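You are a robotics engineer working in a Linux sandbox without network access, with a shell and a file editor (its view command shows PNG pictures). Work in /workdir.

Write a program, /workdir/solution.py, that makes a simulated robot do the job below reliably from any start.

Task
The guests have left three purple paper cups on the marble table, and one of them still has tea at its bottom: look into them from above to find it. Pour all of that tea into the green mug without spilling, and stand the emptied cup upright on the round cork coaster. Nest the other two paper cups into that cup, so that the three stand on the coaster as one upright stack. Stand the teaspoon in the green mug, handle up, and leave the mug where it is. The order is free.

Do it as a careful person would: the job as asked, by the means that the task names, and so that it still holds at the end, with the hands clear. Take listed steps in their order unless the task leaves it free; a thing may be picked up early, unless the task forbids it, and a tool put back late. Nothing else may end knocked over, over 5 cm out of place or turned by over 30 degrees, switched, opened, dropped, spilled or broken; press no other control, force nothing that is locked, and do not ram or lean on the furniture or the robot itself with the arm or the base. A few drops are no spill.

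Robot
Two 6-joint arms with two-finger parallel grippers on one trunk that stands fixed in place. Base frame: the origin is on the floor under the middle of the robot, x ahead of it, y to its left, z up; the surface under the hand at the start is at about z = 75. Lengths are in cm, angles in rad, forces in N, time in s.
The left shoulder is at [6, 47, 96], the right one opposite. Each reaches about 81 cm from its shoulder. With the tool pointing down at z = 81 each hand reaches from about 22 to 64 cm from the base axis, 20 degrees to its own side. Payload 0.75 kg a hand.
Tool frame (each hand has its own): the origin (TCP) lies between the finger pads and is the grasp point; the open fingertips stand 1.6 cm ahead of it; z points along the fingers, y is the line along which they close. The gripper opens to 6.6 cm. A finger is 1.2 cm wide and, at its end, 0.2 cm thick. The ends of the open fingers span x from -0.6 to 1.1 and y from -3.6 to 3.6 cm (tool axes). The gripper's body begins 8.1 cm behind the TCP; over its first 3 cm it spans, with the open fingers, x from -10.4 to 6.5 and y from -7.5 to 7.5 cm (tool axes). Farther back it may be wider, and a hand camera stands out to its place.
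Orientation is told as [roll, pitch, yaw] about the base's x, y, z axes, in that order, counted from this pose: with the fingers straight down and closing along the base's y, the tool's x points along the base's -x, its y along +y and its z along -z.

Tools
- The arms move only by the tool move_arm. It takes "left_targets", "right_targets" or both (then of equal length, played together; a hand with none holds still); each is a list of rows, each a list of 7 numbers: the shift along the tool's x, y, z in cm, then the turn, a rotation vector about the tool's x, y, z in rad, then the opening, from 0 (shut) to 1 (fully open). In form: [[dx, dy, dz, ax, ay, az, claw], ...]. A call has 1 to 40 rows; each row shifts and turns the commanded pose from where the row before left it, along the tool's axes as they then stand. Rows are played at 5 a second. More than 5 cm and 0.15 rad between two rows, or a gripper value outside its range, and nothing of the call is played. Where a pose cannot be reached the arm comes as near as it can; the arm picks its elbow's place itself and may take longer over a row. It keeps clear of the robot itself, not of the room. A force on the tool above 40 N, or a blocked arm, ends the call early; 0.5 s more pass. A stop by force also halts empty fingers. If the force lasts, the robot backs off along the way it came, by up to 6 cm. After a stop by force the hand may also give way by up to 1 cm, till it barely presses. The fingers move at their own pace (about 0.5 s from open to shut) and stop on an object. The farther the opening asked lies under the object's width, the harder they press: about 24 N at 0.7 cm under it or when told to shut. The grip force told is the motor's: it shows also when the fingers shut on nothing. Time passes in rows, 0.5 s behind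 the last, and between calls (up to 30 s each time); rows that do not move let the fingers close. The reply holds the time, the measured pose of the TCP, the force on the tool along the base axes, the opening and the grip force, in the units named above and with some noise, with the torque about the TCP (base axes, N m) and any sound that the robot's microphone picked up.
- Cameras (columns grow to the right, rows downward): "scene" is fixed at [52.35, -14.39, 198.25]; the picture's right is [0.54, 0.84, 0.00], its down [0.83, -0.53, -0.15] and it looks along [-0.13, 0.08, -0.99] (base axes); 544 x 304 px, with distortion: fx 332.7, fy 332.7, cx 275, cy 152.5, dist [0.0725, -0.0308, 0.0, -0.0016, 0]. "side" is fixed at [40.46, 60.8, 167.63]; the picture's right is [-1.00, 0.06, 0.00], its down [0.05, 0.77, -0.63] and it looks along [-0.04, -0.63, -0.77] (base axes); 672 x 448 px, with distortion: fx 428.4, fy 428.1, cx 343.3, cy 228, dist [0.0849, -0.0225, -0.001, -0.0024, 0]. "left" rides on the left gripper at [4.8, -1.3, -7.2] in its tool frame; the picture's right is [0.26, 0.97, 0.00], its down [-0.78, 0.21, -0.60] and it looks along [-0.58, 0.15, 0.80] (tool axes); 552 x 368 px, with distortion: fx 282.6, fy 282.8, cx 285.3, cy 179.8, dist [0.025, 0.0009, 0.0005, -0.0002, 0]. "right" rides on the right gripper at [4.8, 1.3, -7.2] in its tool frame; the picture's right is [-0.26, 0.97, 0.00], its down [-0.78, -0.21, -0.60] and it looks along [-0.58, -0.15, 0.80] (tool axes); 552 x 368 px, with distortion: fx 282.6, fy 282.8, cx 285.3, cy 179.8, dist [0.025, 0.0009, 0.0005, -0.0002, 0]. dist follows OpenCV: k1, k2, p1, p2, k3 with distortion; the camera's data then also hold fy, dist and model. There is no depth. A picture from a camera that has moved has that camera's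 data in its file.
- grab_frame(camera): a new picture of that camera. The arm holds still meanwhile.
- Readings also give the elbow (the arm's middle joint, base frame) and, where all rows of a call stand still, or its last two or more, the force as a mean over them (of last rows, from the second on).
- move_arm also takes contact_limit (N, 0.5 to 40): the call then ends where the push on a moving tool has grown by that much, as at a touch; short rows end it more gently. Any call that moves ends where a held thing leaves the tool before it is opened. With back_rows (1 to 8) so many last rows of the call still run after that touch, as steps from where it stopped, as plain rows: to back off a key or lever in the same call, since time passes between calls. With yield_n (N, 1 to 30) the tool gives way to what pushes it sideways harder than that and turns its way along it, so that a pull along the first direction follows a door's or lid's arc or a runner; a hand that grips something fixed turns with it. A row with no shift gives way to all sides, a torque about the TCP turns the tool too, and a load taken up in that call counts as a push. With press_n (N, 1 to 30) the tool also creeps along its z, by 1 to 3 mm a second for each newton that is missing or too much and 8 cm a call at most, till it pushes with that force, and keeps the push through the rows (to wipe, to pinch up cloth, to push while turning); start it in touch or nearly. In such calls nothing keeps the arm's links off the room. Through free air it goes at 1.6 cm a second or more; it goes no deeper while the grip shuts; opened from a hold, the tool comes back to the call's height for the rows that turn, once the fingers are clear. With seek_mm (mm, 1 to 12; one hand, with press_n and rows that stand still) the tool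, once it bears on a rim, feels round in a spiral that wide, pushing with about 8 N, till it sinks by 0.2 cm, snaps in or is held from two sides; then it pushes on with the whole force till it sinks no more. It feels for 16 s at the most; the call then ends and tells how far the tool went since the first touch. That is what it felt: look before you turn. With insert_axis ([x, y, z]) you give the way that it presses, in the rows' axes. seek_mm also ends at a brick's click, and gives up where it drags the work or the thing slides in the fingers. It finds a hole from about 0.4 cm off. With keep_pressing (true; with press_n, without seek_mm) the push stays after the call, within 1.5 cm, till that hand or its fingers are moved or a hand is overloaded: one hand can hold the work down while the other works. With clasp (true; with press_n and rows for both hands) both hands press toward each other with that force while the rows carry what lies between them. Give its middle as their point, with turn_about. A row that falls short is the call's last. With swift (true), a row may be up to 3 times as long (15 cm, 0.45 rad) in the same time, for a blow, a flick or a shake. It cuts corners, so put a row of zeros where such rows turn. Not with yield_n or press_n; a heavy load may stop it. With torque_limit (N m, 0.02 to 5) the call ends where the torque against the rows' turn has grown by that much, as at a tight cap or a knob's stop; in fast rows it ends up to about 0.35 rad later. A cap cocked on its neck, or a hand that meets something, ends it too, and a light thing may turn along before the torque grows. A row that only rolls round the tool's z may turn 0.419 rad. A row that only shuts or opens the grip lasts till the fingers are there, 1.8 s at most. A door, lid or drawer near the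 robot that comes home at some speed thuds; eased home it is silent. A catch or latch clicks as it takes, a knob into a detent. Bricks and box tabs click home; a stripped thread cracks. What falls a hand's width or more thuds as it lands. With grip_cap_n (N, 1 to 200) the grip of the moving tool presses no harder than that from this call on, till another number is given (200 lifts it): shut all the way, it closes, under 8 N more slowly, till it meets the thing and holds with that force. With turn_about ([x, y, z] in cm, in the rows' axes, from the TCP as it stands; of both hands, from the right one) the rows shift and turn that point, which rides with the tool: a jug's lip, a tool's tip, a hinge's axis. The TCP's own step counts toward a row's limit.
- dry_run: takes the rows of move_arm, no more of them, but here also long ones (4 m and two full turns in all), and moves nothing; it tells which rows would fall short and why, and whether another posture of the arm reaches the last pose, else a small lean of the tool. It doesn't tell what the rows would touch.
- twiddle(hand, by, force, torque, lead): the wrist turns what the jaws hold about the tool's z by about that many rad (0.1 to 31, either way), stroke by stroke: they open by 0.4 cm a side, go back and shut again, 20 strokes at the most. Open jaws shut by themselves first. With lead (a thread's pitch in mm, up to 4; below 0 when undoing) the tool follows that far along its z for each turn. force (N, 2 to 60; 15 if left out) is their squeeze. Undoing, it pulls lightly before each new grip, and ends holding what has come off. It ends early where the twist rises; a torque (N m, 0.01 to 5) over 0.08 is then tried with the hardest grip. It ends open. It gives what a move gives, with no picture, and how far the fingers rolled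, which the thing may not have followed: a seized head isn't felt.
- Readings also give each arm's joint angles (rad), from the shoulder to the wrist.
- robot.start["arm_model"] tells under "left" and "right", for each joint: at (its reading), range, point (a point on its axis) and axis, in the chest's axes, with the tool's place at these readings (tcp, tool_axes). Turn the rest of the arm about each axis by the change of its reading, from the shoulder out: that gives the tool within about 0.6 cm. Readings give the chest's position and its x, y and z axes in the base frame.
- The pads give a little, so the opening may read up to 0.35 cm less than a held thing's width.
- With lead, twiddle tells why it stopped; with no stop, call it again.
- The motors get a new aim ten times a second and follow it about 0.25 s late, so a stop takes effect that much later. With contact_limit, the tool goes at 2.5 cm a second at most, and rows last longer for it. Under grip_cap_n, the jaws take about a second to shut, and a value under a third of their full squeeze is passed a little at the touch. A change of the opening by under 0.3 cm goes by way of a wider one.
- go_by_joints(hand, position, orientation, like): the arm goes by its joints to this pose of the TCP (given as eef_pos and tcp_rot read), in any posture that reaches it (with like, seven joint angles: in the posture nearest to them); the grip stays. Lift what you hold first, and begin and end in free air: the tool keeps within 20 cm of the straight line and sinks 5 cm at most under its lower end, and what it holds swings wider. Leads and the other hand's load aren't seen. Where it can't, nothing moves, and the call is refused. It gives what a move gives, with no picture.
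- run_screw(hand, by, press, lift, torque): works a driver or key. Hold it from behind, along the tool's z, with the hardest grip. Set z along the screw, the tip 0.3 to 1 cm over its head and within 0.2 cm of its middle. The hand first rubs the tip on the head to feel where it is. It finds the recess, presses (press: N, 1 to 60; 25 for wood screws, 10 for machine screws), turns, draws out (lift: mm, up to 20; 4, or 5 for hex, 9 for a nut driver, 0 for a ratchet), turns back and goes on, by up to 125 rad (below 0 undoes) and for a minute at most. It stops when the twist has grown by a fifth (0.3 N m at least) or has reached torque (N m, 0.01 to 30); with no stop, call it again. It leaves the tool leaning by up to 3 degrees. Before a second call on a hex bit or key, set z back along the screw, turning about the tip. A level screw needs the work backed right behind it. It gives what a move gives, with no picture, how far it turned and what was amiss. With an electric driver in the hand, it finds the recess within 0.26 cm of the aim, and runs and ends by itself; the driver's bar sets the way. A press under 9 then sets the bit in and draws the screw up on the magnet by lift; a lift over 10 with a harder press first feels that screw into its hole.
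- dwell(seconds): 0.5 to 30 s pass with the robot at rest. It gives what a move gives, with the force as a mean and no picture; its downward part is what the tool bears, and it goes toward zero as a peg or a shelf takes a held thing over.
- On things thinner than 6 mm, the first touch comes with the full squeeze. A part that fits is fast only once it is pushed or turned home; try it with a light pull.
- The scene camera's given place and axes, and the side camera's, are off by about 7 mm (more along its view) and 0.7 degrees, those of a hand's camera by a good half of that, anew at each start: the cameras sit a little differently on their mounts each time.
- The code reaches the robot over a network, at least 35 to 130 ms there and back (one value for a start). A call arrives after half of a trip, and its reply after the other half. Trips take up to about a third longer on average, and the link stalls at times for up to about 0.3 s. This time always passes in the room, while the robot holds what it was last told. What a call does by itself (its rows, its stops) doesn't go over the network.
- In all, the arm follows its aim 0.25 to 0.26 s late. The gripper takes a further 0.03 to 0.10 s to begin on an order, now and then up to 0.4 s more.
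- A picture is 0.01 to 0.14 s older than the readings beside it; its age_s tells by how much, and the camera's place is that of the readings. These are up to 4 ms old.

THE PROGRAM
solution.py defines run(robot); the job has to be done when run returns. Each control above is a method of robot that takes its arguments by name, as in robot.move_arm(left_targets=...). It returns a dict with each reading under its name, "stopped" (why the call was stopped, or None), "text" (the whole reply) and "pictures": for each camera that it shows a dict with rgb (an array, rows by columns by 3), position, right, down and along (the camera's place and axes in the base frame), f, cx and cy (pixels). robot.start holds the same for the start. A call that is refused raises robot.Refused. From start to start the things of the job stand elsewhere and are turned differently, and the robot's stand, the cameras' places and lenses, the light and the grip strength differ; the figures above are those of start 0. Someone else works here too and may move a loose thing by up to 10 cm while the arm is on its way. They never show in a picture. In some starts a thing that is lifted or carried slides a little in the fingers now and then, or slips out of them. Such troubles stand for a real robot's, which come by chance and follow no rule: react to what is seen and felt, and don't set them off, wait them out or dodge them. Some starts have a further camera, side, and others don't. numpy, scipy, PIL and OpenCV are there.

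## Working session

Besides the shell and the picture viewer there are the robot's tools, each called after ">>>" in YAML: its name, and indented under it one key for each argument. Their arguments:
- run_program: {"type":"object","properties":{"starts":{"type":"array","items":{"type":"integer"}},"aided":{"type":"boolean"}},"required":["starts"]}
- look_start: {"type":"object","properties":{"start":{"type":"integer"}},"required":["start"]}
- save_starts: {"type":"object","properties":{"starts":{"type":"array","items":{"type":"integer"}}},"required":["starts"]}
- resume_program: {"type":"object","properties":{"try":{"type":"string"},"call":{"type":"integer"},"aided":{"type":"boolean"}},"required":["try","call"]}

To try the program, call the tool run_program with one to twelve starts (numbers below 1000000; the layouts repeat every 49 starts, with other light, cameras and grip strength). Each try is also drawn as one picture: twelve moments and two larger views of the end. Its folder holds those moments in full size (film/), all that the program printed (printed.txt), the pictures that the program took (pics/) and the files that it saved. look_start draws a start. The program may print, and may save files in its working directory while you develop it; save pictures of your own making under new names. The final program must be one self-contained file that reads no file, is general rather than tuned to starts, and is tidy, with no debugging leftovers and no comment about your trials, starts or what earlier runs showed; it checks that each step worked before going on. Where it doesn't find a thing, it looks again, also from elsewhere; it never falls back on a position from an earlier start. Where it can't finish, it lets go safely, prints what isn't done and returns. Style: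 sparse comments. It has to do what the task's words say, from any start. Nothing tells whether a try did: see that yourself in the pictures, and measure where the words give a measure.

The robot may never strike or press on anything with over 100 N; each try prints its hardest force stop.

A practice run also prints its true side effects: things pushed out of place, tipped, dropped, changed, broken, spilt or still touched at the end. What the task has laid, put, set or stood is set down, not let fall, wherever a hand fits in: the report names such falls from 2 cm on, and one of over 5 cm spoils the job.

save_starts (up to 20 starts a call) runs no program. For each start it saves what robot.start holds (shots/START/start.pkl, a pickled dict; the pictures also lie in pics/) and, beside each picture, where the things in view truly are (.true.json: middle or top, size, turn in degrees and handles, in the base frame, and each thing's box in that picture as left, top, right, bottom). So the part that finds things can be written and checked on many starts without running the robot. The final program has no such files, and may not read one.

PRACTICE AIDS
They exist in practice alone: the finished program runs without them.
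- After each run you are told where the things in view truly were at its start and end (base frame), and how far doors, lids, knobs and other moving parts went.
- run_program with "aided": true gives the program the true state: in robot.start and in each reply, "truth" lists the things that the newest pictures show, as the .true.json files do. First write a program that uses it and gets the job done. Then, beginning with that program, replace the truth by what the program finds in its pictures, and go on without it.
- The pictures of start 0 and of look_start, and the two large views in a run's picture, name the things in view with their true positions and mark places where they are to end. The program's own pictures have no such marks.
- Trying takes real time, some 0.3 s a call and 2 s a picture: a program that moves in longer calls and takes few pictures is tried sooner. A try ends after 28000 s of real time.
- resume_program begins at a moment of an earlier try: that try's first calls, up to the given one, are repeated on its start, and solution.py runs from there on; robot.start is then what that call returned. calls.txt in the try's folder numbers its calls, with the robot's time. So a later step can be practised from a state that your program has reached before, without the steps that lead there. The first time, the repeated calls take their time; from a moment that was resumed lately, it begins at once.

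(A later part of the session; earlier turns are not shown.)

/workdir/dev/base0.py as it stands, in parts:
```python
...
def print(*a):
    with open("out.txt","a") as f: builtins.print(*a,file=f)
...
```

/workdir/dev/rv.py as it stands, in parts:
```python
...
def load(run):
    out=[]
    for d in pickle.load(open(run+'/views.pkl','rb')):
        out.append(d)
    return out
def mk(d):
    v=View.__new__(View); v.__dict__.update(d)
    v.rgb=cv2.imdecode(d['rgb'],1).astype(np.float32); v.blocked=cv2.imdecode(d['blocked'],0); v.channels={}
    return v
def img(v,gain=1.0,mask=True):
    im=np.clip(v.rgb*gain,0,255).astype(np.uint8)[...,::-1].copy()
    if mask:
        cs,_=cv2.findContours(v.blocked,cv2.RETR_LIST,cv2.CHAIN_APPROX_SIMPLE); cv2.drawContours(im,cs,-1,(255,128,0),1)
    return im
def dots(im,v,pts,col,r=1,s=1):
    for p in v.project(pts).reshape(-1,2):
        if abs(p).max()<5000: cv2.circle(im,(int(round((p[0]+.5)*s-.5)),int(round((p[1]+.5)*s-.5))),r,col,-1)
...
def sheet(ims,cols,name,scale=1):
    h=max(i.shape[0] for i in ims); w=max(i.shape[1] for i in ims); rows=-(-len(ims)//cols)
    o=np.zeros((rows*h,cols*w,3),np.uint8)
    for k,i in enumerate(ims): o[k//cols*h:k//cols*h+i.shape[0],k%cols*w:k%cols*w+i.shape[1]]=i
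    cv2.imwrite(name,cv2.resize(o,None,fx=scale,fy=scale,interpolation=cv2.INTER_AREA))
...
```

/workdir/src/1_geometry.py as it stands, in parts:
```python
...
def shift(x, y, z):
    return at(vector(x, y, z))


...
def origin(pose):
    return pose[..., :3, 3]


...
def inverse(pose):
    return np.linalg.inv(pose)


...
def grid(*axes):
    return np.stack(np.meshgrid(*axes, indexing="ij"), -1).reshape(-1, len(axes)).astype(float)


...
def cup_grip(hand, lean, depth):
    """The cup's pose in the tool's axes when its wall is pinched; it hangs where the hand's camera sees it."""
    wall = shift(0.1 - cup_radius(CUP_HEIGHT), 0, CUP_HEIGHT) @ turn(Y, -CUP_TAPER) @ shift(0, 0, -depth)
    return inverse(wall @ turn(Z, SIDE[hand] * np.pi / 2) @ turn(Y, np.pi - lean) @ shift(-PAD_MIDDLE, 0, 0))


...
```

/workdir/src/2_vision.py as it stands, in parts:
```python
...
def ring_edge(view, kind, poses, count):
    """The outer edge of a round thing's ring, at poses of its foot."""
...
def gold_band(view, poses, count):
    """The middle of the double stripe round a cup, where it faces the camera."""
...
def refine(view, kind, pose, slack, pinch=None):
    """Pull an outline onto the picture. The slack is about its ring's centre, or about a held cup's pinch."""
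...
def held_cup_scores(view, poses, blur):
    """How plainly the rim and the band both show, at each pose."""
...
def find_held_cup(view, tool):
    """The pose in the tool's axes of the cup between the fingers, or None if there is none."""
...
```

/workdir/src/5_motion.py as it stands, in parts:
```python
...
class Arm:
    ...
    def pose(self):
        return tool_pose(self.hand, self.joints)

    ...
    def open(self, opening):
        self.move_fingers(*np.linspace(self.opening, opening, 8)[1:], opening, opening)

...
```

```bash
cd /workdir && python3 -c "
import pickle,numpy as np
np.set_printoptions(precision=2,suppress=True,linewidth=200)
log=pickle.load(open('runs/012_start18/log.pkl','rb'))
for i in range(76,93):
    n,kw,r=log[i]
    t=[(x['name'][-6:],x.get('middle'),x.get('tilt',None)) for x in r.get('truth',[]) if 'cup' in x['name']] if 0 else ''
    print(i,n,{k:(len(v) if isinstance(v,list) else v) for k,v in kw.items()},r.get('stopped'),r.get('right_eef_pos'),r.get('right_ft_force'),r.get('right_opening'),r.get('right_gripper_force'))
print(log[89][2]['text'])
print(log[88][2]['text'])
print(log[91][2]['text'])
"; cat dev/trace.py
```

```text
76 move_arm {'right_targets': 24} None [31.08, 1.7, 93.49] [0.1, 3.0, 5.2] 0.25 33.1
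77 grab_frame {'camera': 'right'} None None None None None
78 move_arm {'right_targets': 5} None [31.09, 1.74, 91.42] [0.8, 2.7, 5.4] 0.25 32.6
79 move_arm {'right_targets': 3} None [31.11, 1.48, 90.97] [4.1, 8.9, 4.0] 0.25 32.7
80 grab_frame {'camera': 'right'} None None None None None
81 move_arm {'right_targets': 7} None [31.39, 1.66, 90.45] [-10.7, -15.9, 4.4] 0.25 33.2
82 move_arm {'right_targets': 3} None [31.35, 1.75, 90.38] [-10.2, -14.1, 6.8] 0.25 32.9
83 move_arm {'right_targets': 3} None [31.32, 1.7, 90.35] [-4.6, -3.0, 14.4] 0.25 32.6
84 move_arm {'right_targets': 3} None [31.32, 1.68, 90.3] [-11.3, -11.8, 12.2] 0.25 32.9
85 move_arm {'right_targets': 3} None [31.42, 1.65, 90.29] [-11.9, -12.7, 15.7] 0.25 33.0
86 move_arm {'right_targets': 3} None [31.41, 1.68, 90.22] [0.0, 8.9, 27.7] 0.25 33.1
87 move_arm {'right_targets': 3} None [31.41, 1.68, 90.17] [-4.0, 3.7, 25.0] 0.25 32.4
88 move_arm {'right_targets': 9} None [32.02, 0.29, 86.94] [0.3, -0.4, 3.0] 3.25 0.0
89 move_arm {'right_targets': 5} None [32.54, -0.98, 87.6] [-1.4, -2.8, -7.7] 3.25 0.1
90 grab_frame {'camera': 'right'} None None None None None
91 move_arm {'right_targets': 19} None [33.12, -47.14, 113.38] [12.0, -2.8, 5.8] 6.61 0.0
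92 move_arm {'right_targets': 9} None [29.51, -46.47, 114.56] [11.2, -4.2, 5.1] 6.61 0.0
time: 162.1
left_eef_pos: [29.22, 44.64, 117.45]
left_tcp_rot: [0.637, -0.436, -2.25]
left_ft_force: [1.4, 0.3, 0.2]
left_torque: [0.02, 0.02, 0.03]
left_opening: 6.61
left_gripper_force: 0.0
left_joint angles: [-0.517, -0.469, 0.0, 1.82, 0.777, 1.829, -2.428]
left_elbow: [-1.21, 42.92, 125.39]
right_eef_pos: [32.54, -0.98, 87.6]
right_tcp_rot: [-0.096, -0.171, 1.92]
right_ft_force: [-1.4, -2.8, -7.7]
right_torque: [0.41, -0.14, -0.03]
right_opening: 3.25
right_gripper_force: 0.1
right_joint angles: [1.019, 0.581, 0.0, 1.351, 0.086, 1.03, -0.93]
right_elbow: [17.2, -28.72, 117.81]
right joints allow a turn about the tool's z of: [3.84, -2.094]
chest position: [0.01, 0.0, 96.0]
chest axes: [[1.0, 0.0, 0.0], [0.0, 1.0, 0.0], [0.0, 0.0, 1.0]]
time: 160.5
left_eef_pos: [29.22, 44.64, 117.45]
left_tcp_rot: [0.637, -0.436, -2.25]
left_ft_force: [0.8, -0.1, 0.6]
left_mean force: [0.9, 0.35, 0.17]
left_torque: [-0.02, 0.01, -0.01]
left_opening: 6.61
left_gripper_force: 0.0
left_joint angles: [-0.517, -0.469, 0.0, 1.82, 0.777, 1.829, -2.428]
left_elbow: [-1.21, 42.92, 125.39]
right_eef_pos: [32.02, 0.29, 86.94]
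right_tcp_rot: [-0.136, -0.223, 1.948]
right_ft_force: [0.3, -0.4, 3.0]
right_mean force: [-0.04, 1.47, 6.09]
right_torque: [-0.12, -0.02, 0.05]
right_opening: 3.25
right_gripper_force: 0.0
right_joint angles: [1.035, 0.581, 0.0, 1.386, 0.112, 0.934, -0.953]
right_elbow: [16.99, -28.6, 117.79]
right joints allow a turn about the tool's z of: [4.014, -2.094]
chest position: [0.01, 0.0, 96.0]
chest axes: [[1.0, 0.0, 0.0], [0.0, 1.0, 0.0], [0.0, 0.0, 1.0]]
time: 166.7
left_eef_pos: [29.22, 44.63, 117.46]
left_tcp_rot: [0.637, -0.436, -2.25]
left_ft_force: [1.0, 1.5, 0.0]
left_torque: [0.01, -0.01, 0.01]
left_opening: 6.61
left_gripper_force: 0.1
left_joint angles: [-0.517, -0.471, 0.0, 1.82, 0.777, 1.829, -2.428]
left_elbow: [-1.21, 42.92, 125.39]
right_eef_pos: [33.12, -47.14, 113.38]
right_tcp_rot: [-0.199, -0.41, 1.672]
right_ft_force: [12.0, -2.8, 5.8]
right_torque: [-0.26, -0.38, -0.24]
right_opening: 6.61
right_gripper_force: 0.0
right_joint angles: [-0.332, -0.333, 0.0, 1.735, 0.456, 1.707, -1.892]
right_elbow: [2.01, -45.59, 126.31]
right joints allow a turn about the tool's z of: [4.887, -1.047]
chest position: [0.01, 0.0, 96.0]
chest axes: [[1.0, 0.0, 0.0], [0.0, 1.0, 0.0], [0.0, 0.0, 1.0]]


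# ======================= development tracer =======================
import pickle as _pk, time as _tm, traceback as _tb, functools as _ft
_LOG=[]; _S={'truth':[], 'depth':0, 'n':0, 't':0, 'job':None, 'pic':0}
def _log(*a):
    with open('out.txt','a') as f: print('%3d %5.0f'%(_S['n'],_S['t']),' '*_S['depth'],*a,file=f)
def _f(v,n=2): return '['+' '.join('%.*f'%(n,x) for x in np.ravel(v))+']'
_KN={'used paper cup':'cup','mug':'mug','coaster':'coaster','teaspoon':'spoon'}
def _true(kind,p):
    c=[]
    for t in _S['truth']:
        if _KN.get(t['name'])==kind and 'tilt' in t:
            x=np.array(t['centre'],float)
            if kind=='mug': x[:2]-=1.87*np.array([np.cos(np.radians(t['yaw'])),np.sin(np.radians(t['yaw']))])
            c.append((x,t))
    return min(c,key=lambda c:length(c[0]-p)) if c else (None,None)
def _watch():
    now=[(t['name'],np.array(t['centre']),t['tilt']) for t in _S['truth'] if 'tilt' in t and t['name'] in _KN]; old=_S.get('old'); _S['old']=now; j=_S['job']
    if not old or not j: return
    held=[apply(a.pose,a.load).mean(0) for a in j.scene.arms if a.load is not None]
    new=[x for x in now if not any(x[0]==o[0] and length(x[1]-o[1])<0.75 for o in old)]
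    for m,d,u in old:
        if any(m==x[0] and length(x[1]-d)<0.75 for x in now) or any(length(h-d)<5 for h in held): continue
        c=[x for x in new if x[0]==m]
        if c: _log('** MOVED',m,d,'->',[(x[1],x[2]) for x in c],'tcp',[_f(origin(a.pose),0) for a in j.scene.arms])
def _start(st):
    st=dict(st)
    if _NOSIDE(st): st['pictures']={k:v for k,v in st['pictures'].items() if k!='side'}
    _log('cameras',list(st['pictures'])); return st
_NOSIDE=lambda st:int(round(st['left_eef_pos'][0]*100))%2==0
class _Robot:
    def __init__(s,r): s.r=r; s.start=_start(r.start); s.Refused=r.Refused; _S['truth']=r.start.get('truth',[]); _LOG.append(('start',{},r.start))
    def __getattr__(s,name):
        def call(**kw):
            r=getattr(s.r,name)(**kw); _S['n']+=1; _S['t']=r.get('time',_S['t']); _S['truth']=r.get('truth',_S['truth'])
            _watch()
            _LOG.append((name,kw,{k:v for k,v in r.items() if k!='pictures'}))
            odd=[x for x in r['text'].split('\n') if not x.startswith(('left_','right_','time','chest','taken','stops so far')) and 'allow a turn' not in x]
            if odd or r['stopped']: _log('!!',name,r['stopped'],odd)
            return r
        return call
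def _wrap(cls,name,after=None,enter=False):
    f=getattr(cls,name)
    @_ft.wraps(f)
    def g(*a,**k):
        if enter: _log('>',name,*[getattr(x,'hand',getattr(x,'kind','')) for x in a[1:]]); _S['depth']+=1
        try: r=f(*a,**k)
        except Setback as e:
            if not hasattr(e,'told'): _log('SETBACK',name,e); e.told=1
            raise
        finally:
            if enter: _S['depth']-=1
        if after: after(r,*a,**k)
        return r
    setattr(cls,name,g)
_VIEWS=[]
def _a_look(v,s,cam):
    v.n=_S['n']; d=dict(v.__dict__); d['rgb']=cv2.imencode('.png',v.rgb.astype(np.uint8))[1]; d['blocked']=cv2.imencode('.png',v.blocked)[1]; d['channels']={}
    d['truth']=_S['truth']; d['things']=[(t.kind,t.foot.copy(),t.body) for t in s.things]; d['arms']={a.hand:(a.pose,a.opening,a.load) for a in s.arms}; d['grip']=_S['job'].cups.grip
    d['why']=[x.name for x in _tb.extract_stack() if x.name not in('g','look','_a_look')][-4:]
    _VIEWS.append(d)
def _a_sight(r,s,view,thing,search=0):
    if r is None and not search: return
    x,t=_true(thing.kind,thing.foot+[0,0,7.7]); e=''
    if r and hasattr(s.survey,'last'): e='sur %.1f seen %.2f sup %.2f'%s.survey.last
    if (search and 'look_again' not in [x.name for x in _tb.extract_stack()]) or r is False or (r and s.survey.last[0]>3): _log('sight'+'*'*(search>5),view.camera,thing.kind,r,_f(thing.foot,1),'err '+_f((thing.foot-x)[:2]) if t else '',e,(t['foot_top_z'],t['tilt']) if t and thing.kind=='cup' and t['foot_top_z'][0]!=75 else '')
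def _a_sur(r,s,view,kind,fit,mark): s.last=(r,fit.seen,fit.support)
def _a_see(r,j):
    arm,grip=j.arm,j.grip
    T=arm.pose@r; c=apply(T,np.array([[0,0,7.75]]))[0]; x,t=_true('cup',c); d=inverse(grip)@r
    _log('in hand: pinch',_f(origin(inverse(r))),'turned',_f(np.degrees(rotation_vector(d)),1),'tilt %.1f'%np.degrees(np.arccos(min(1,T[2,2]))),('true %d err %s'%(t['tilt'],_f(c-x)) if t else ''),'open',arm.opening,arm.readings[arm.hand+'_gripper_force'])
_st=Arm.settle
def _settle(s,goal,within=0.2,point=(0,0,0)):
    P=np.array([point],float); n=_S['n']; e0=(apply(s.pose,P)-apply(goal,P))[0]; r=_st(s,goal,within,point)
    _log('settle',s.hand,_f(e0),'->',_f((apply(s.pose,P)-apply(goal,P))[0]),_S['n']-n,'q',_f(s.joints,1),'F',_f(s.readings[s.hand+'_ft_force'],0)); return r
Arm.settle=_settle
def _a_cal(r,s,arm):
    v=s.survey; sd=np.sqrt(np.diag(v.covariance)); i=v.joint_error[arm.hand]; m=v.mount_error[arm.hand]
    _log('cal',arm.hand,_f(np.degrees(v.values[i]),1),_f(np.degrees(sd[i]),1),_f(v.values[m][:3]),_f(sd[m][:3]),len(v.sightings[arm.hand]))
def _sp(p): return (_f(origin(p)[:2],1),round(float(np.degrees(np.arctan2(p[1,0],p[0,0])))))
def _tsp():
    x,t=_true('spoon',np.zeros(3)); return ('true',_f(x,1),t['yaw'],t['tilt'],t['foot_top_z']) if t else ''
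def _a_sp(r,s):
    _log('spoons','z%.0f'%s.eye[2],[(*_sp(q.pose),round(float(q.score),2)) for q in r[:2]],_tsp())
def _a_spg(r,s):
    P=s.arm.pose@s.grip; _log('spoon grip',s.arm.opening,s.arm.grip_force,'believed',_f(origin(P@shift(0,0,.7)),1),'tilt %.0f'%np.degrees(np.arcsin(-P[2,0])),_tsp())
_wrap(SpoonFinder,'fitted',lambda r,s,p,a:_log('handle',_sp(p),'->',_sp(r.pose),'%.2f'%r.score,_tsp()))
_wrap(SpoonHandler,'check_grip',_a_spg)
_wrap(SpoonHandler,'plan_grasp',lambda r,s,*a:_log('spoon plan',r and (r[0].hand,'lean %.2f'%np.arcsin(r[1][2,0]))))
_wrap(Arm,'feel_down',lambda r,s,h:_log('feel_down want %.2f at %.2f aimed %.2f'%(h,s.pose[2,3],s.aimed_pose[2,3]),'F',_f(s.readings[s.hand+'_ft_force'],0)))
for _n in ('pick','find','find_near','bring','put','release','recover','stand_in_mug'): _wrap(SpoonHandler,_n,None,True)
_wrap(Scene,'look',_a_look); _wrap(Scene,'sight',_a_sight); _wrap(Survey,'surprise',_a_sur); _wrap(CupHandler,'see_cup',_a_see); _wrap(Scene,'calibrate',_a_cal,True); _wrap(SpoonFinder,'spoons',_a_sp)
_wrap(Scene,'inspect',lambda r,s,t,*a,**k:_log('inspect',t.kind,'tea',t.has_tea,'spoon',t.has_spoon,'foot',_f(t.foot,1),_tsp() if t.kind=='mug' else ''))
_wrap(CupHandler,'plan_grasp',lambda r,j,*a:_log('plan',r and (r[0].hand,'lean %.2f'%np.arcsin(r[1][0,2]))))
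for _n in [n for n,f in vars(Job).items() if callable(f) and not n.startswith('_') and not n.endswith('choices') and n not in('on_coaster','next_cup_step','next_spoon_step','not_done')]: _wrap(Job,_n,None,True)
for _n in ('pick','bring','release','set_down','put_aside','recover'): _wrap(CupHandler,_n,None,True)
_wrap(Job,'__init__',lambda r,j,*a:_S.update(job=j))
_run=run
def run(robot):
    t=_tm.time(); c=_tm.process_time()
    try: _run(_Robot(robot))
    except Exception: _log(_tb.format_exc()); print('CRASH',_tb.format_exc()[-300:])
    finally:
        _log('END real %.0f cpu %.0f'%(_tm.time()-t,_tm.process_time()-c),[(t['name'][-5:],t['centre'],t['tilt'],t['foot_top_z']) for t in _S['truth'] if 'tilt' in t])
        _pk.dump(_LOG,open('log.pkl','wb')); _pk.dump(_VIEWS,open('views.pkl','wb'))
```

```bash
cd /workdir && cat src/2_vision.py
```

```text
# ---------------------------------------------------------------- vision

Fit = namedtuple("Fit", "pose covariance seen support")
Line = namedtuple("Line", "points normals channel taps weights bloom")
EDGE_BLOOM = 0.22
CHANNELS = {
    "light": lambda r, g, b: (r + g) / 2,
    "warm": lambda r, g, b: 200 * (r - b) / (r + b + 30),
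    "green": lambda r, g, b: 200 * (g - np.maximum(r, b)) / (g + 30),
    "tea": lambda r, g, b: (r + 1) * (b + 1) / (g + 1) ** 2,
    "red": lambda r, g, b: (r + 1) / (g + 1),
    "glare": lambda r, g, b: cv2.dilate(g, np.ones((9, 9), np.uint8)),
}


def camera_pose(picture):
    u, _, vt = np.linalg.svd(np.array([picture["right"], picture["down"], picture["along"]], float).T)
    pose = at(np.asarray(picture["position"], float))
    pose[:3, :3] = u @ vt
    return pose


def sample(image, pixels):
    return map_coordinates(image, [pixels[..., 1], pixels[..., 0]], order=1, mode="nearest")


class View:
    """A picture, where it was taken from, and which parts of it are known to be blocked."""

    def __init__(self, camera, picture):
        self.camera = camera
        self.rgb = np.asarray(picture["rgb"], np.float32)
        self.told_pose = self.pose = camera_pose(picture)
        self.focal = np.array([picture["f"], picture.get("fy", picture["f"])], float)
        self.centre = np.array([picture["cx"], picture["cy"]], float)
        self.distortion = picture.get("dist", np.zeros(5))
        self.blocked = np.zeros(self.rgb.shape[:2], np.uint8)
        self.channels = {}

    @property
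    def eye(self):
        return origin(self.pose)

    def channel(self, name, blur=0.7):
        key = name, round(blur, 1)
        if key not in self.channels:
            self.channels[key] = CHANNELS[name](*cv2.split(cv2.GaussianBlur(self.rgb, (0, 0), key[1])))
        return self.channels[key]

    def depth(self, points):
        return (points - self.eye) @ self.pose[:3, Z]

    def pixels_per_cm(self, points):
        return self.focal[0] / np.maximum(self.depth(points), 5.0)

    def project(self, points):
        local = (points - self.eye) @ self.pose[:3, :3]
        x, y = (local[..., i] / np.maximum(local[..., Z], 0.3) for i in (X, Y))
        k1, k2, p1, p2, k3 = self.distortion
        r2 = np.minimum(x * x + y * y, 2.0)
        gain = 1 + r2 * (k1 + r2 * (k2 + r2 * k3)) + 2 * (p1 * y + p2 * x) * (r2 < 2)
        return vector(x * gain + p2 * r2, y * gain + p1 * r2) * self.focal + self.centre

    def shows(self, points):
        u, v = np.moveaxis(np.rint(self.project(points)).astype(int), -1, 0)
        rows, columns = self.blocked.shape
        inside = (u > 2) & (u < columns - 3) & (v > 2) & (v < rows - 3) & (self.depth(points) > 1)
        return inside & (self.blocked[v * inside, u * inside] == 0)

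    def block(self, corners):
        corners = corners[self.depth(corners) > 0.3]
        if len(corners) > 2:
            cv2.fillConvexPoly(self.blocked, cv2.convexHull(np.rint(self.project(corners)).astype(np.int32)), 1)

    def block_balls(self, centres, radii):
        for centre, radius in zip(centres, radii):
            self.block(centre + circle(radius, 0, 8) @ self.pose[:3, :3].T)

    def without(self, bodies):
        """The same view with these bodies blocked too."""
        view = copy(self)
        view.blocked = self.blocked.copy()
        for corners in bodies:
            view.block(corners)
        return view

    def values(self, name, points, blur=0.7):
        return sample(self.channel(name, blur), self.project(points[self.shows(points)]))


def ring_edge(view, kind, poses, count):
    """The outer edge of a round thing's ring, at poses of its foot."""
    ring = RINGS[kind]
    eye = apply(inverse(poses), view.eye[None])
    points = circle(ring.radius, ring.height, count)
    out = unit(np.cross(points - eye, np.cross(UP, circle(1, 0, count)))) * np.sign(eye[..., 2:] - ring.height)
    normals = unit((out @ np.swapaxes(poses[..., :3, :3], -1, -2) @ view.pose[:3, :3])[..., :2])
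    return Line(apply(poses, points + ring.bead * out), normals, "warm" if kind == "coaster" else "light",
                np.ones(normals.shape) * [-1, 1], np.array([1, -1]), EDGE_BLOOM)


def gold_band(view, poses, count):
    """The middle of the double stripe round a cup, where it faces the camera."""
    eye = apply(inverse(poses), view.eye[None])
    under_rim = cup_radius(BAND_HEIGHT) + 0.25 * np.maximum(eye[..., Z] - BAND_HEIGHT, 0)
    half = np.arccos(np.minimum(under_rim / length(eye[..., :2]), 0.99))
    angle = np.arctan2(eye[..., Y], eye[..., X]) + half * np.linspace(-0.75, 0.75, count)
    points, above, beside = (apply(poses, vector(cup_radius(z) * np.cos(a), cup_radius(z) * np.sin(a), z))
                             for a, z in ((angle, BAND_HEIGHT), (angle, BAND_HEIGHT + 0.19), (angle + 0.01, BAND_HEIGHT)))
    normals = unit(view.project(beside) - view.project(points))[..., ::-1] * [1, -1]
    stripe = ((view.project(above) - view.project(points)) * normals).sum(-1, keepdims=True)
    return Line(points, normals, "warm", stripe * [-3, -1, 1, 3], np.array([-0.5, 0.5, 0.5, -0.5]), 0.0)


def line_levels(view, line, width, blur):
    pixels = view.project(line.points)[..., None, :] + line.normals[..., None, :] * line.taps[..., None] * width
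    return sample(view.channel(line.channel, blur), pixels)


def score_poses(view, kind, poses):
    count = 24
    edge = ring_edge(view, kind, poses, count)
    blur = float(np.clip(np.round(0.25 * np.median(view.pixels_per_cm(edge.points))), 0.8, 6))
    shown = view.shows(edge.points)
    contrast = np.clip(line_levels(view, edge, 1.3 * blur, blur) @ edge.weights, -25, 25) * shown
    return contrast.sum(-1) / np.sqrt(count * np.maximum(shown.sum(-1), count / 3))


def trace_line(view, line, reach):
    """How far each point misses the picture's line, how it moves with the probes, and how plain the line is."""
    pixels, normal, scale = view.project(line.points), line.normals[0], view.pixels_per_cm(line.points[0])
    offsets = np.maximum(reach * scale, 2.0)[:, None] * np.linspace(-1, 1, 33)
    across = offsets[:, :, None, None] + line.taps[0][:, None, :, None]
    image = view.channel(line.channel, 0.7 if scale.mean() < 12 else 1.2)
    levels = sample(image, pixels[0][:, None, None] + normal[:, None, None] * across)
    response = levels @ line.weights
    peaks = np.where(response == maximum_filter1d(response, 5), response, 0)
    best = np.argmax(peaks / (np.abs(levels[..., -1]) + 30) * (1 - 0.3 * np.linspace(-1, 1, 33) ** 2), 1)[:, None]
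    miss, strength = (np.take_along_axis(a, best, 1)[:, 0] for a in (offsets - line.bloom, response))
    return miss, ((pixels[1:] - pixels[0]) * normal).sum(-1).T, strength, scale, view.shows(line.points[0])


def refine(view, kind, pose, slack, pinch=None):
    """Pull an outline onto the picture. The slack is about its ring's centre, or about a held cup's pinch."""
    pivot = shift(0, 0, RINGS[kind].height) if pinch is None else at(pinch)
    probes = np.vstack([np.zeros(6), np.diag([0.01] * 3 + [0.001] * 3)])
    prior = np.diag(1 / np.square(slack))
    step = np.zeros(6)
    for reach in (0.8, 0.6, 0.4, 0.3, 0.2, 0.2) if pinch is None else (0.4, 0.3, 0.2, 0.2, 0.15):
        poses = pose @ pivot @ nudge(step + probes) @ inverse(pivot)
        lines = [ring_edge(view, kind, poses, 96)] + ([] if pinch is None else [gold_band(view, poses, 16)])
        miss, motion, strength, scale, shown = map(np.concatenate, zip(*(trace_line(view, line, reach) for line in lines)))
        jacobian, usable, tolerance = motion / probes.sum(0), shown & (strength > 6), np.maximum(0.8, 0.08 * scale)
        change = np.zeros(6)
        for _ in range(5):
            weight = usable / (1 + ((miss - jacobian @ change) / (3 * reach * tolerance)) ** 2)
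            information = jacobian.T * weight @ jacobian + prior
            change = np.linalg.solve(information, jacobian.T @ (weight * miss) - prior @ step)
        step = step + change
    agreeing = usable & (np.abs(miss - jacobian @ change) < tolerance)
    parts = [np.s_[:96], np.s_[96:]][:len(lines)]
    return Fit(pose @ pivot @ nudge(step) @ inverse(pivot), np.linalg.inv(information), shown[:96].mean(),
               np.mean([agreeing[part].sum() / max(shown[part].sum(), 6) for part in parts]))


def looks_like(view, kind, pose):
    ring = RINGS[kind]

    def level(name, points, share=50):
        values = view.values(name, apply(pose, points))
        return np.percentile(values, share) if len(values) > 5 else np.nan

    inside = np.vstack([circle(f * ring.radius, ring.height, 32) for f in (0.6, 0.75, 0.9)])
    if kind == "coaster":
        return level("warm", inside, 25) > 40 and level("light", inside, 15) > 45
    rim = circle(ring.radius - 0.1, ring.height, 48)
    if not (level("warm", rim) < 35 and level("light", rim, 70) > 65 and level("light", inside, 25) < 225):
        return False
    if kind == "mug":
        body = np.vstack([circle(r, z, 96) for r, z in ((4, 2), (4, 5), (5, 8), (6, 8))])
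        return level("green", body, 98.5) > 25
    return True


def find_ring(view, kind, foot, reach, rise=0.0, avoid=(), most=1):
    """Fits of upright things with their foot within `reach` sideways and `rise` in height of a point."""
    across = span(reach, 0.45 if reach < 20 else 0.7)
    feet = foot + grid(across, across, span(rise, 1.2))
    feet = feet[length(feet[:, :2] - foot[:2]) <= reach]
    feet = feet[((feet[:, :2] > WORK_AREA[0] - rise) & (feet[:, :2] < WORK_AREA[1] + rise)).all(1)]
    for other in avoid:
        feet = feet[length(feet[:, :2] - other[:2]) > 6]
    feet = feet[view.shows(feet[:, None] + circle(RINGS[kind].radius, RINGS[kind].height, 12)).mean(1) > 0.25]
    if not len(feet):
        return []
    scores = score_poses(view, kind, at(feet))
    slack = (3, 3, 3, 0.15, 0.15, 1e-3) if view.camera in SIDE else (3, 3, 3, 0.03, 0.03, 1e-3)
    fits = []
    for _ in range(2 * most + (2 if reach < 20 else 8)):
        best = np.argmax(scores)
        if scores[best] < 6 or len(fits) == most:
            break
        fit = refine(view, kind, at(feet[best]), slack)
        found = origin(fit.pose)
        height_doubt = rise + 0.8 + 4e-4 * length(found - view.eye) * abs(view.eye[Z] - found[Z])
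        good = (fit.seen > 0.3 and fit.support > 0.85 - 0.2 * fit.seen and abs(found[Z] - foot[Z]) < height_doubt
                and fit.pose[Z, Z] > 0.97 and all(length((found - other)[:2]) > 6 for other in avoid)
                and looks_like(view, kind, fit.pose))
        if good:
            fits.append(fit)
        scores[length(feet[:, :2] - feet[best, :2]) < (7 if good else 1.5)] = 0
    return fits


def held_cup_scores(view, poses, blur):
    """How plainly the rim and the band both show, at each pose."""
    score = 1.0
    for line, width in ((ring_edge(view, "cup", poses, 48), 1.3 * blur), (gold_band(view, poses, 12), 1.0)):
        levels = line_levels(view, line, width, blur)
        contrast = np.clip(levels @ line.weights / (np.abs(levels[..., -1]) + 30), 0, 3)
        shown = view.shows(line.points)
        score = score * (np.sqrt(contrast) * shown).sum(-1) / np.maximum(shown.sum(-1), 7)
    return score


def find_held_cup(view, tool):
    """The pose in the tool's axes of the cup between the fingers, or None if there is none."""
    lean, depth, sideways = grid(np.arange(-0.3, 0.95, 0.04), np.arange(-1.0, 2.6, 0.12), [-0.2, 0, 0.2]).T
    grips = cup_grip(view.camera, lean, depth) @ shift(0, sideways, 0)
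    fits = [refine(view, "cup", tool @ grip, (0.08, 0.15, 0.4, 0.06, 0.012, 1e-3), origin(inverse(grip)))
            for grip in grips[np.argsort(-held_cup_scores(view, tool @ grips, 2.0))[:4]]]
    fit = fits[np.argmax(held_cup_scores(view, np.array([fit.pose for fit in fits]), 1.2))]
    pinch = origin(inverse(fit.pose) @ tool @ shift(PAD_MIDDLE, 0, 0))
    if fit.seen < 0.1 or fit.support < 0.7 or pinch[Z] > CUP_HEIGHT + FINGERTIP:
        return None
    return inverse(tool) @ fit.pose @ turn(Z, np.arctan2(-pinch[Y], -pinch[X]))


def seen_through_mouth(view, kind, foot, radius, height):
    """Points of a level disc in a vessel, as far as the wall does not hide them."""
    mouth = RINGS[kind]
    points = foot + grid(span(radius, 0.15), span(radius, 0.15), [height])
    through = points + (view.eye - points) * ((mouth.height - height) / (view.eye[Z] - points[:, 2:]))
    return points[(length((points - foot)[:, :2]) < radius) & (length((through - foot)[:, :2]) < mouth.radius - 0.7)]


def shows_tea(view, kind, foot):
    """Whether a vessel's floor has the tint of tea against its wall; None if too little of it is seen."""
    floor = view.values("tea", seen_through_mouth(view, kind, foot, 2.1, 1.5), 2.0)
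    wall = view.values("tea", foot + circle(RINGS[kind].radius - 0.5, RINGS[kind].height), 2.0)
    return bool(np.median(floor) > 1.25 * np.median(wall)) if len(floor) > 200 and len(wall) else None


def shows_handle_in_tea(view, mug_foot):
    """Whether something grey, other than a lamp's reflection, cuts into the tea in the mug."""
    tea = seen_through_mouth(view, "mug", mug_foot, 2.7, 3.5)
    grey = (view.values("red", tea) < 1.3) & (view.values("light", tea) > 25) & (view.values("glare", tea) < 170)
    return bool(grey.sum() > 12)
```

```bash
cd /workdir && cat dev/rv.py && cat dev/t_grip.py && python3 dev/rv.py runs/012_start18 v/a.png 77 80 90
```

```text
import sys,pickle,glob; sys.path.insert(0,'/workdir')
import solution as S, numpy as np, cv2
from solution import *
def load(run):
    out=[]
    for d in pickle.load(open(run+'/views.pkl','rb')):
        out.append(d)
    return out
def mk(d):
    v=View.__new__(View); v.__dict__.update(d)
    v.rgb=cv2.imdecode(d['rgb'],1).astype(np.float32); v.blocked=cv2.imdecode(d['blocked'],0); v.channels={}
    return v
def img(v,gain=1.0,mask=True):
    im=np.clip(v.rgb*gain,0,255).astype(np.uint8)[...,::-1].copy()
    if mask:
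        cs,_=cv2.findContours(v.blocked,cv2.RETR_LIST,cv2.CHAIN_APPROX_SIMPLE); cv2.drawContours(im,cs,-1,(255,128,0),1)
    return im
def dots(im,v,pts,col,r=1,s=1):
    for p in v.project(pts).reshape(-1,2):
        if abs(p).max()<5000: cv2.circle(im,(int(round((p[0]+.5)*s-.5)),int(round((p[1]+.5)*s-.5))),r,col,-1)
def label(im,t,y=14): cv2.putText(im,t,(3,y),0,0.45,(0,0,0),3); cv2.putText(im,t,(3,y),0,0.45,(0,255,255),1)
def sheet(ims,cols,name,scale=1):
    h=max(i.shape[0] for i in ims); w=max(i.shape[1] for i in ims); rows=-(-len(ims)//cols)
    o=np.zeros((rows*h,cols*w,3),np.uint8)
    for k,i in enumerate(ims): o[k//cols*h:k//cols*h+i.shape[0],k%cols*w:k%cols*w+i.shape[1]]=i
    cv2.imwrite(name,cv2.resize(o,None,fx=scale,fy=scale,interpolation=cv2.INTER_AREA))
if __name__=='__main__':
    run=sys.argv[1]; ns=[int(x) for x in sys.argv[3:]]; ims=[]
    for d in load(run):
        if d['n'] in ns:
            v=mk(d); im=img(v,1.3)
            for k,f,b in d['things']: dots(im,v,f+circle(RINGS[k].radius+RINGS[k].bead,RINGS[k].height,24),(0,255,0))
            label(im,'%d %s %s'%(d['n'],d['camera'],d['why'][-2:])); ims.append(im)
    sheet(ims,min(3,len(ims)),sys.argv[2])
import pickle,numpy as np,sys,glob,re
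for run in sorted(glob.glob('runs/%s_*'%sys.argv[1])):
    L=pickle.load(open(run+'/log.pkl','rb'))
    for line in open(run+'/out.txt'):
        if 'feel_down want' in line:
            i=int(line.split()[0]); h='right' if 'right_targets' in L[i][1] else 'left'; a,b,c=L[i-1][2],L[i][2],L[i+1][2]
            sp=[(t['tilt'],t['foot_top_z']) for t in c['truth'] if t['name']=='teaspoon']
            print(run[-7:],i,' '.join(line.split()[3:7]),'z',a[h+'_eef_pos'][2],b[h+'_eef_pos'][2],c[h+'_eef_pos'][2],'Fz',a[h+'_ft_force'][2],b[h+'_ft_force'][2],c[h+'_ft_force'][2],'open',c[h+'_opening'],c[h+'_gripper_force'],'dt %.1f'%(c['time']-b['time']),*sp)
```

View /workdir/v/a.png

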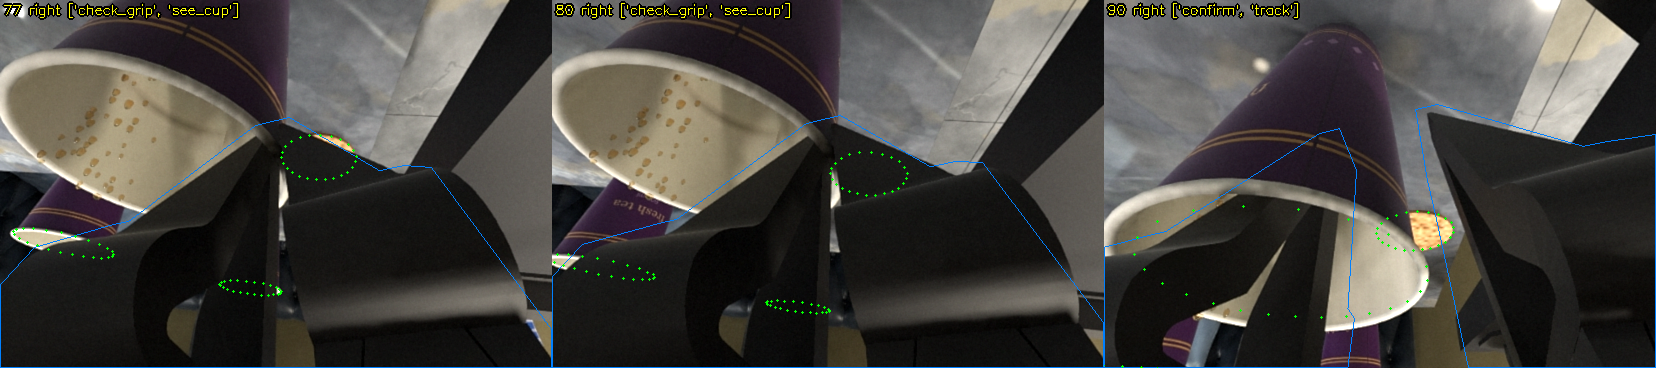

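```bash
cd /workdir && cat src/1_geometry.py | sed -n 1,186p | grep -n "def cup_grip" -A14; grep -n "def apart\|def midway" -A5 src/1_geometry.py; cat > dev/t_held.py <<'E'
import sys; sys.path.insert(0,'dev')
from rv import *
np.set_printoptions(precision=2,suppress=True,linewidth=200)
run=sys.argv[1]; ims=[]
for d in load(run):
    if d['n'] in map(int,sys.argv[2:]):
        view=mk(d); tool=d['arms'][d['camera']][0]
        lean, depth, sideways = grid(np.arange(-0.3, 0.95, 0.04), np.arange(-1.0, 2.6, 0.12), [-0.2, 0, 0.2]).T
        grips = cup_grip(view.camera, lean, depth) @ shift(0, sideways, 0)
        sc=held_cup_scores(view, tool @ grips, 2.0)
        for i in np.argsort(-sc)[:6]:
            grip=grips[i]
            fit=refine(view, "cup", tool @ grip, (0.08, 0.15, 0.4, 0.06, 0.012, 1e-3), origin(inverse(grip)))
            g=inverse(tool)@fit.pose
            print(d['n'],'seed %.2f %.2f %.1f sc %.2f'%(lean[i],depth[i],sideways[i],sc[i]),'->',origin(inverse(g)),origin(g),'sup %.2f sc %.3f'%(fit.support,held_cup_scores(view,fit.pose[None],1.2)[0]))
        g=find_held_cup(view,tool); P=(tool@g)[None]
        im=cv2.resize(img(view,1.3,False),None,fx=2,fy=2)
        dots(im,view,ring_edge(view,'cup',P,96).points,(0,255,0),1,2); dots(im,view,gold_band(view,P,16).points,(0,0,255),2,2)
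        ims.append(im[:560,:760])
sheet(ims,2,'v/a.png')
E
python3 dev/t_held.py runs/012_start18 44 77 80
```

```text
151:def cup_grip(hand, lean, depth):
152-    """The cup's pose in the tool's axes when its wall is pinched; it hangs where the hand's camera sees it."""
153-    wall = shift(0.1 - cup_radius(CUP_HEIGHT), 0, CUP_HEIGHT) @ turn(Y, -CUP_TAPER) @ shift(0, 0, -depth)
154-    return inverse(wall @ turn(Z, SIDE[hand] * np.pi / 2) @ turn(Y, np.pi - lean) @ shift(-PAD_MIDDLE, 0, 0))
155-
156-
157-def shoulder(hand):
158-    return np.array([6.0, -47.0 * SIDE[hand], 96.0])
159-
160-
161-def links(hand, q):
162-    """Poses of the upper arm, the forearm and the tool."""
163-    s = SIDE[hand]
164-    upper = at(shoulder(hand)) @ turn(Z, s * q[..., 0]) @ turn(Y, q[..., 1])
165-    fore = upper @ shift(ELBOW_OFFSET, 0, UPPER_ARM) @ turn(Y, q[..., 2])
126:def apart(pose, other, points):
127-    """How far a thing's points lie apart, at most, in two poses."""
128-    return length(apply(pose, points) - apply(other, points)).max()
129-
130-
131-def glide(start, goal, steps=12):
--
138:def midway(pose, other):
139-    return glide(pose, other, 2)[1]
140-
141-
142-def cheapest(costs, most=None):
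143-    """Indices of the finite costs, lowest first."""
44 seed 0.38 1.76 -0.2 sc 0.80 -> [-4.11  0.33 13.94] [ 5.74 -2.76 13.07] sup 1.00 sc 0.913
44 seed 0.38 1.64 0.0 sc 0.72 -> [-4.11  0.32 13.95] [ 5.74 -2.78 13.08] sup 1.00 sc 0.926
44 seed 0.42 1.40 0.0 sc 0.65 -> [-4.13  0.31 13.97] [ 5.77 -2.8  13.08] sup 1.00 sc 0.926
44 seed 0.34 1.76 0.0 sc 0.62 -> [-4.11  0.34 13.94] [ 5.73 -2.75 13.07] sup 1.00 sc 0.919
44 seed 0.42 1.64 -0.2 sc 0.58 -> [-4.12  0.31 13.96] [ 5.76 -2.78 13.08] sup 1.00 sc 0.915
44 seed 0.34 1.88 -0.2 sc 0.53 -> [-4.1   0.34 13.94] [ 5.71 -2.75 13.07] sup 1.00 sc 0.923
77 seed 0.34 -0.16 0.0 sc 0.38 -> [-4.18  0.3  15.5 ] [ 5.39 -2.37 14.94] sup 0.82 sc 0.387
77 seed 0.42 -0.52 0.2 sc 0.38 -> [-4.5  -0.04 15.85] [ 5.38 -1.52 15.5 ] sup 1.00 sc 0.771
77 seed 0.38 -0.28 0.0 sc 0.36 -> [-4.49 -0.01 15.85] [ 5.37 -1.51 15.5 ] sup 1.00 sc 0.765
77 seed 0.38 -0.52 0.2 sc 0.35 -> [-4.5  -0.02 15.86] [ 5.39 -1.54 15.51] sup 1.00 sc 0.758
77 seed 0.38 -0.16 0.0 sc 0.34 -> [-4.18  0.29 15.49] [ 5.41 -2.36 14.92] sup 0.84 sc 0.389
77 seed 0.38 -0.40 0.2 sc 0.34 -> [-4.5  -0.02 15.86] [ 5.38 -1.53 15.5 ] sup 1.00 sc 0.760
80 seed 0.34 -0.04 0.0 sc 0.43 -> [-4.16  0.23 15.49] [ 5.36 -2.36 14.93] sup 0.84 sc 0.442
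80 seed 0.38 0.08 -0.2 sc 0.40 -> [-4.16  0.22 15.47] [ 5.36 -2.31 14.92] sup 0.86 sc 0.447
80 seed 0.30 -0.04 0.0 sc 0.38 -> [-4.16  0.25 15.47] [ 5.33 -2.33 14.93] sup 0.86 sc 0.465
80 seed 0.38 -0.16 0.0 sc 0.36 -> [-4.17  0.21 15.5 ] [ 5.38 -2.36 14.94] sup 0.86 sc 0.444
80 seed 0.34 -0.16 0.0 sc 0.36 -> [-4.16  0.23 15.49] [ 5.36 -2.36 14.94] sup 0.84 sc 0.439
80 seed 0.34 0.08 -0.2 sc 0.35 -> [-4.16  0.23 15.47] [ 5.32 -2.32 14.93] sup 0.86 sc 0.447
```

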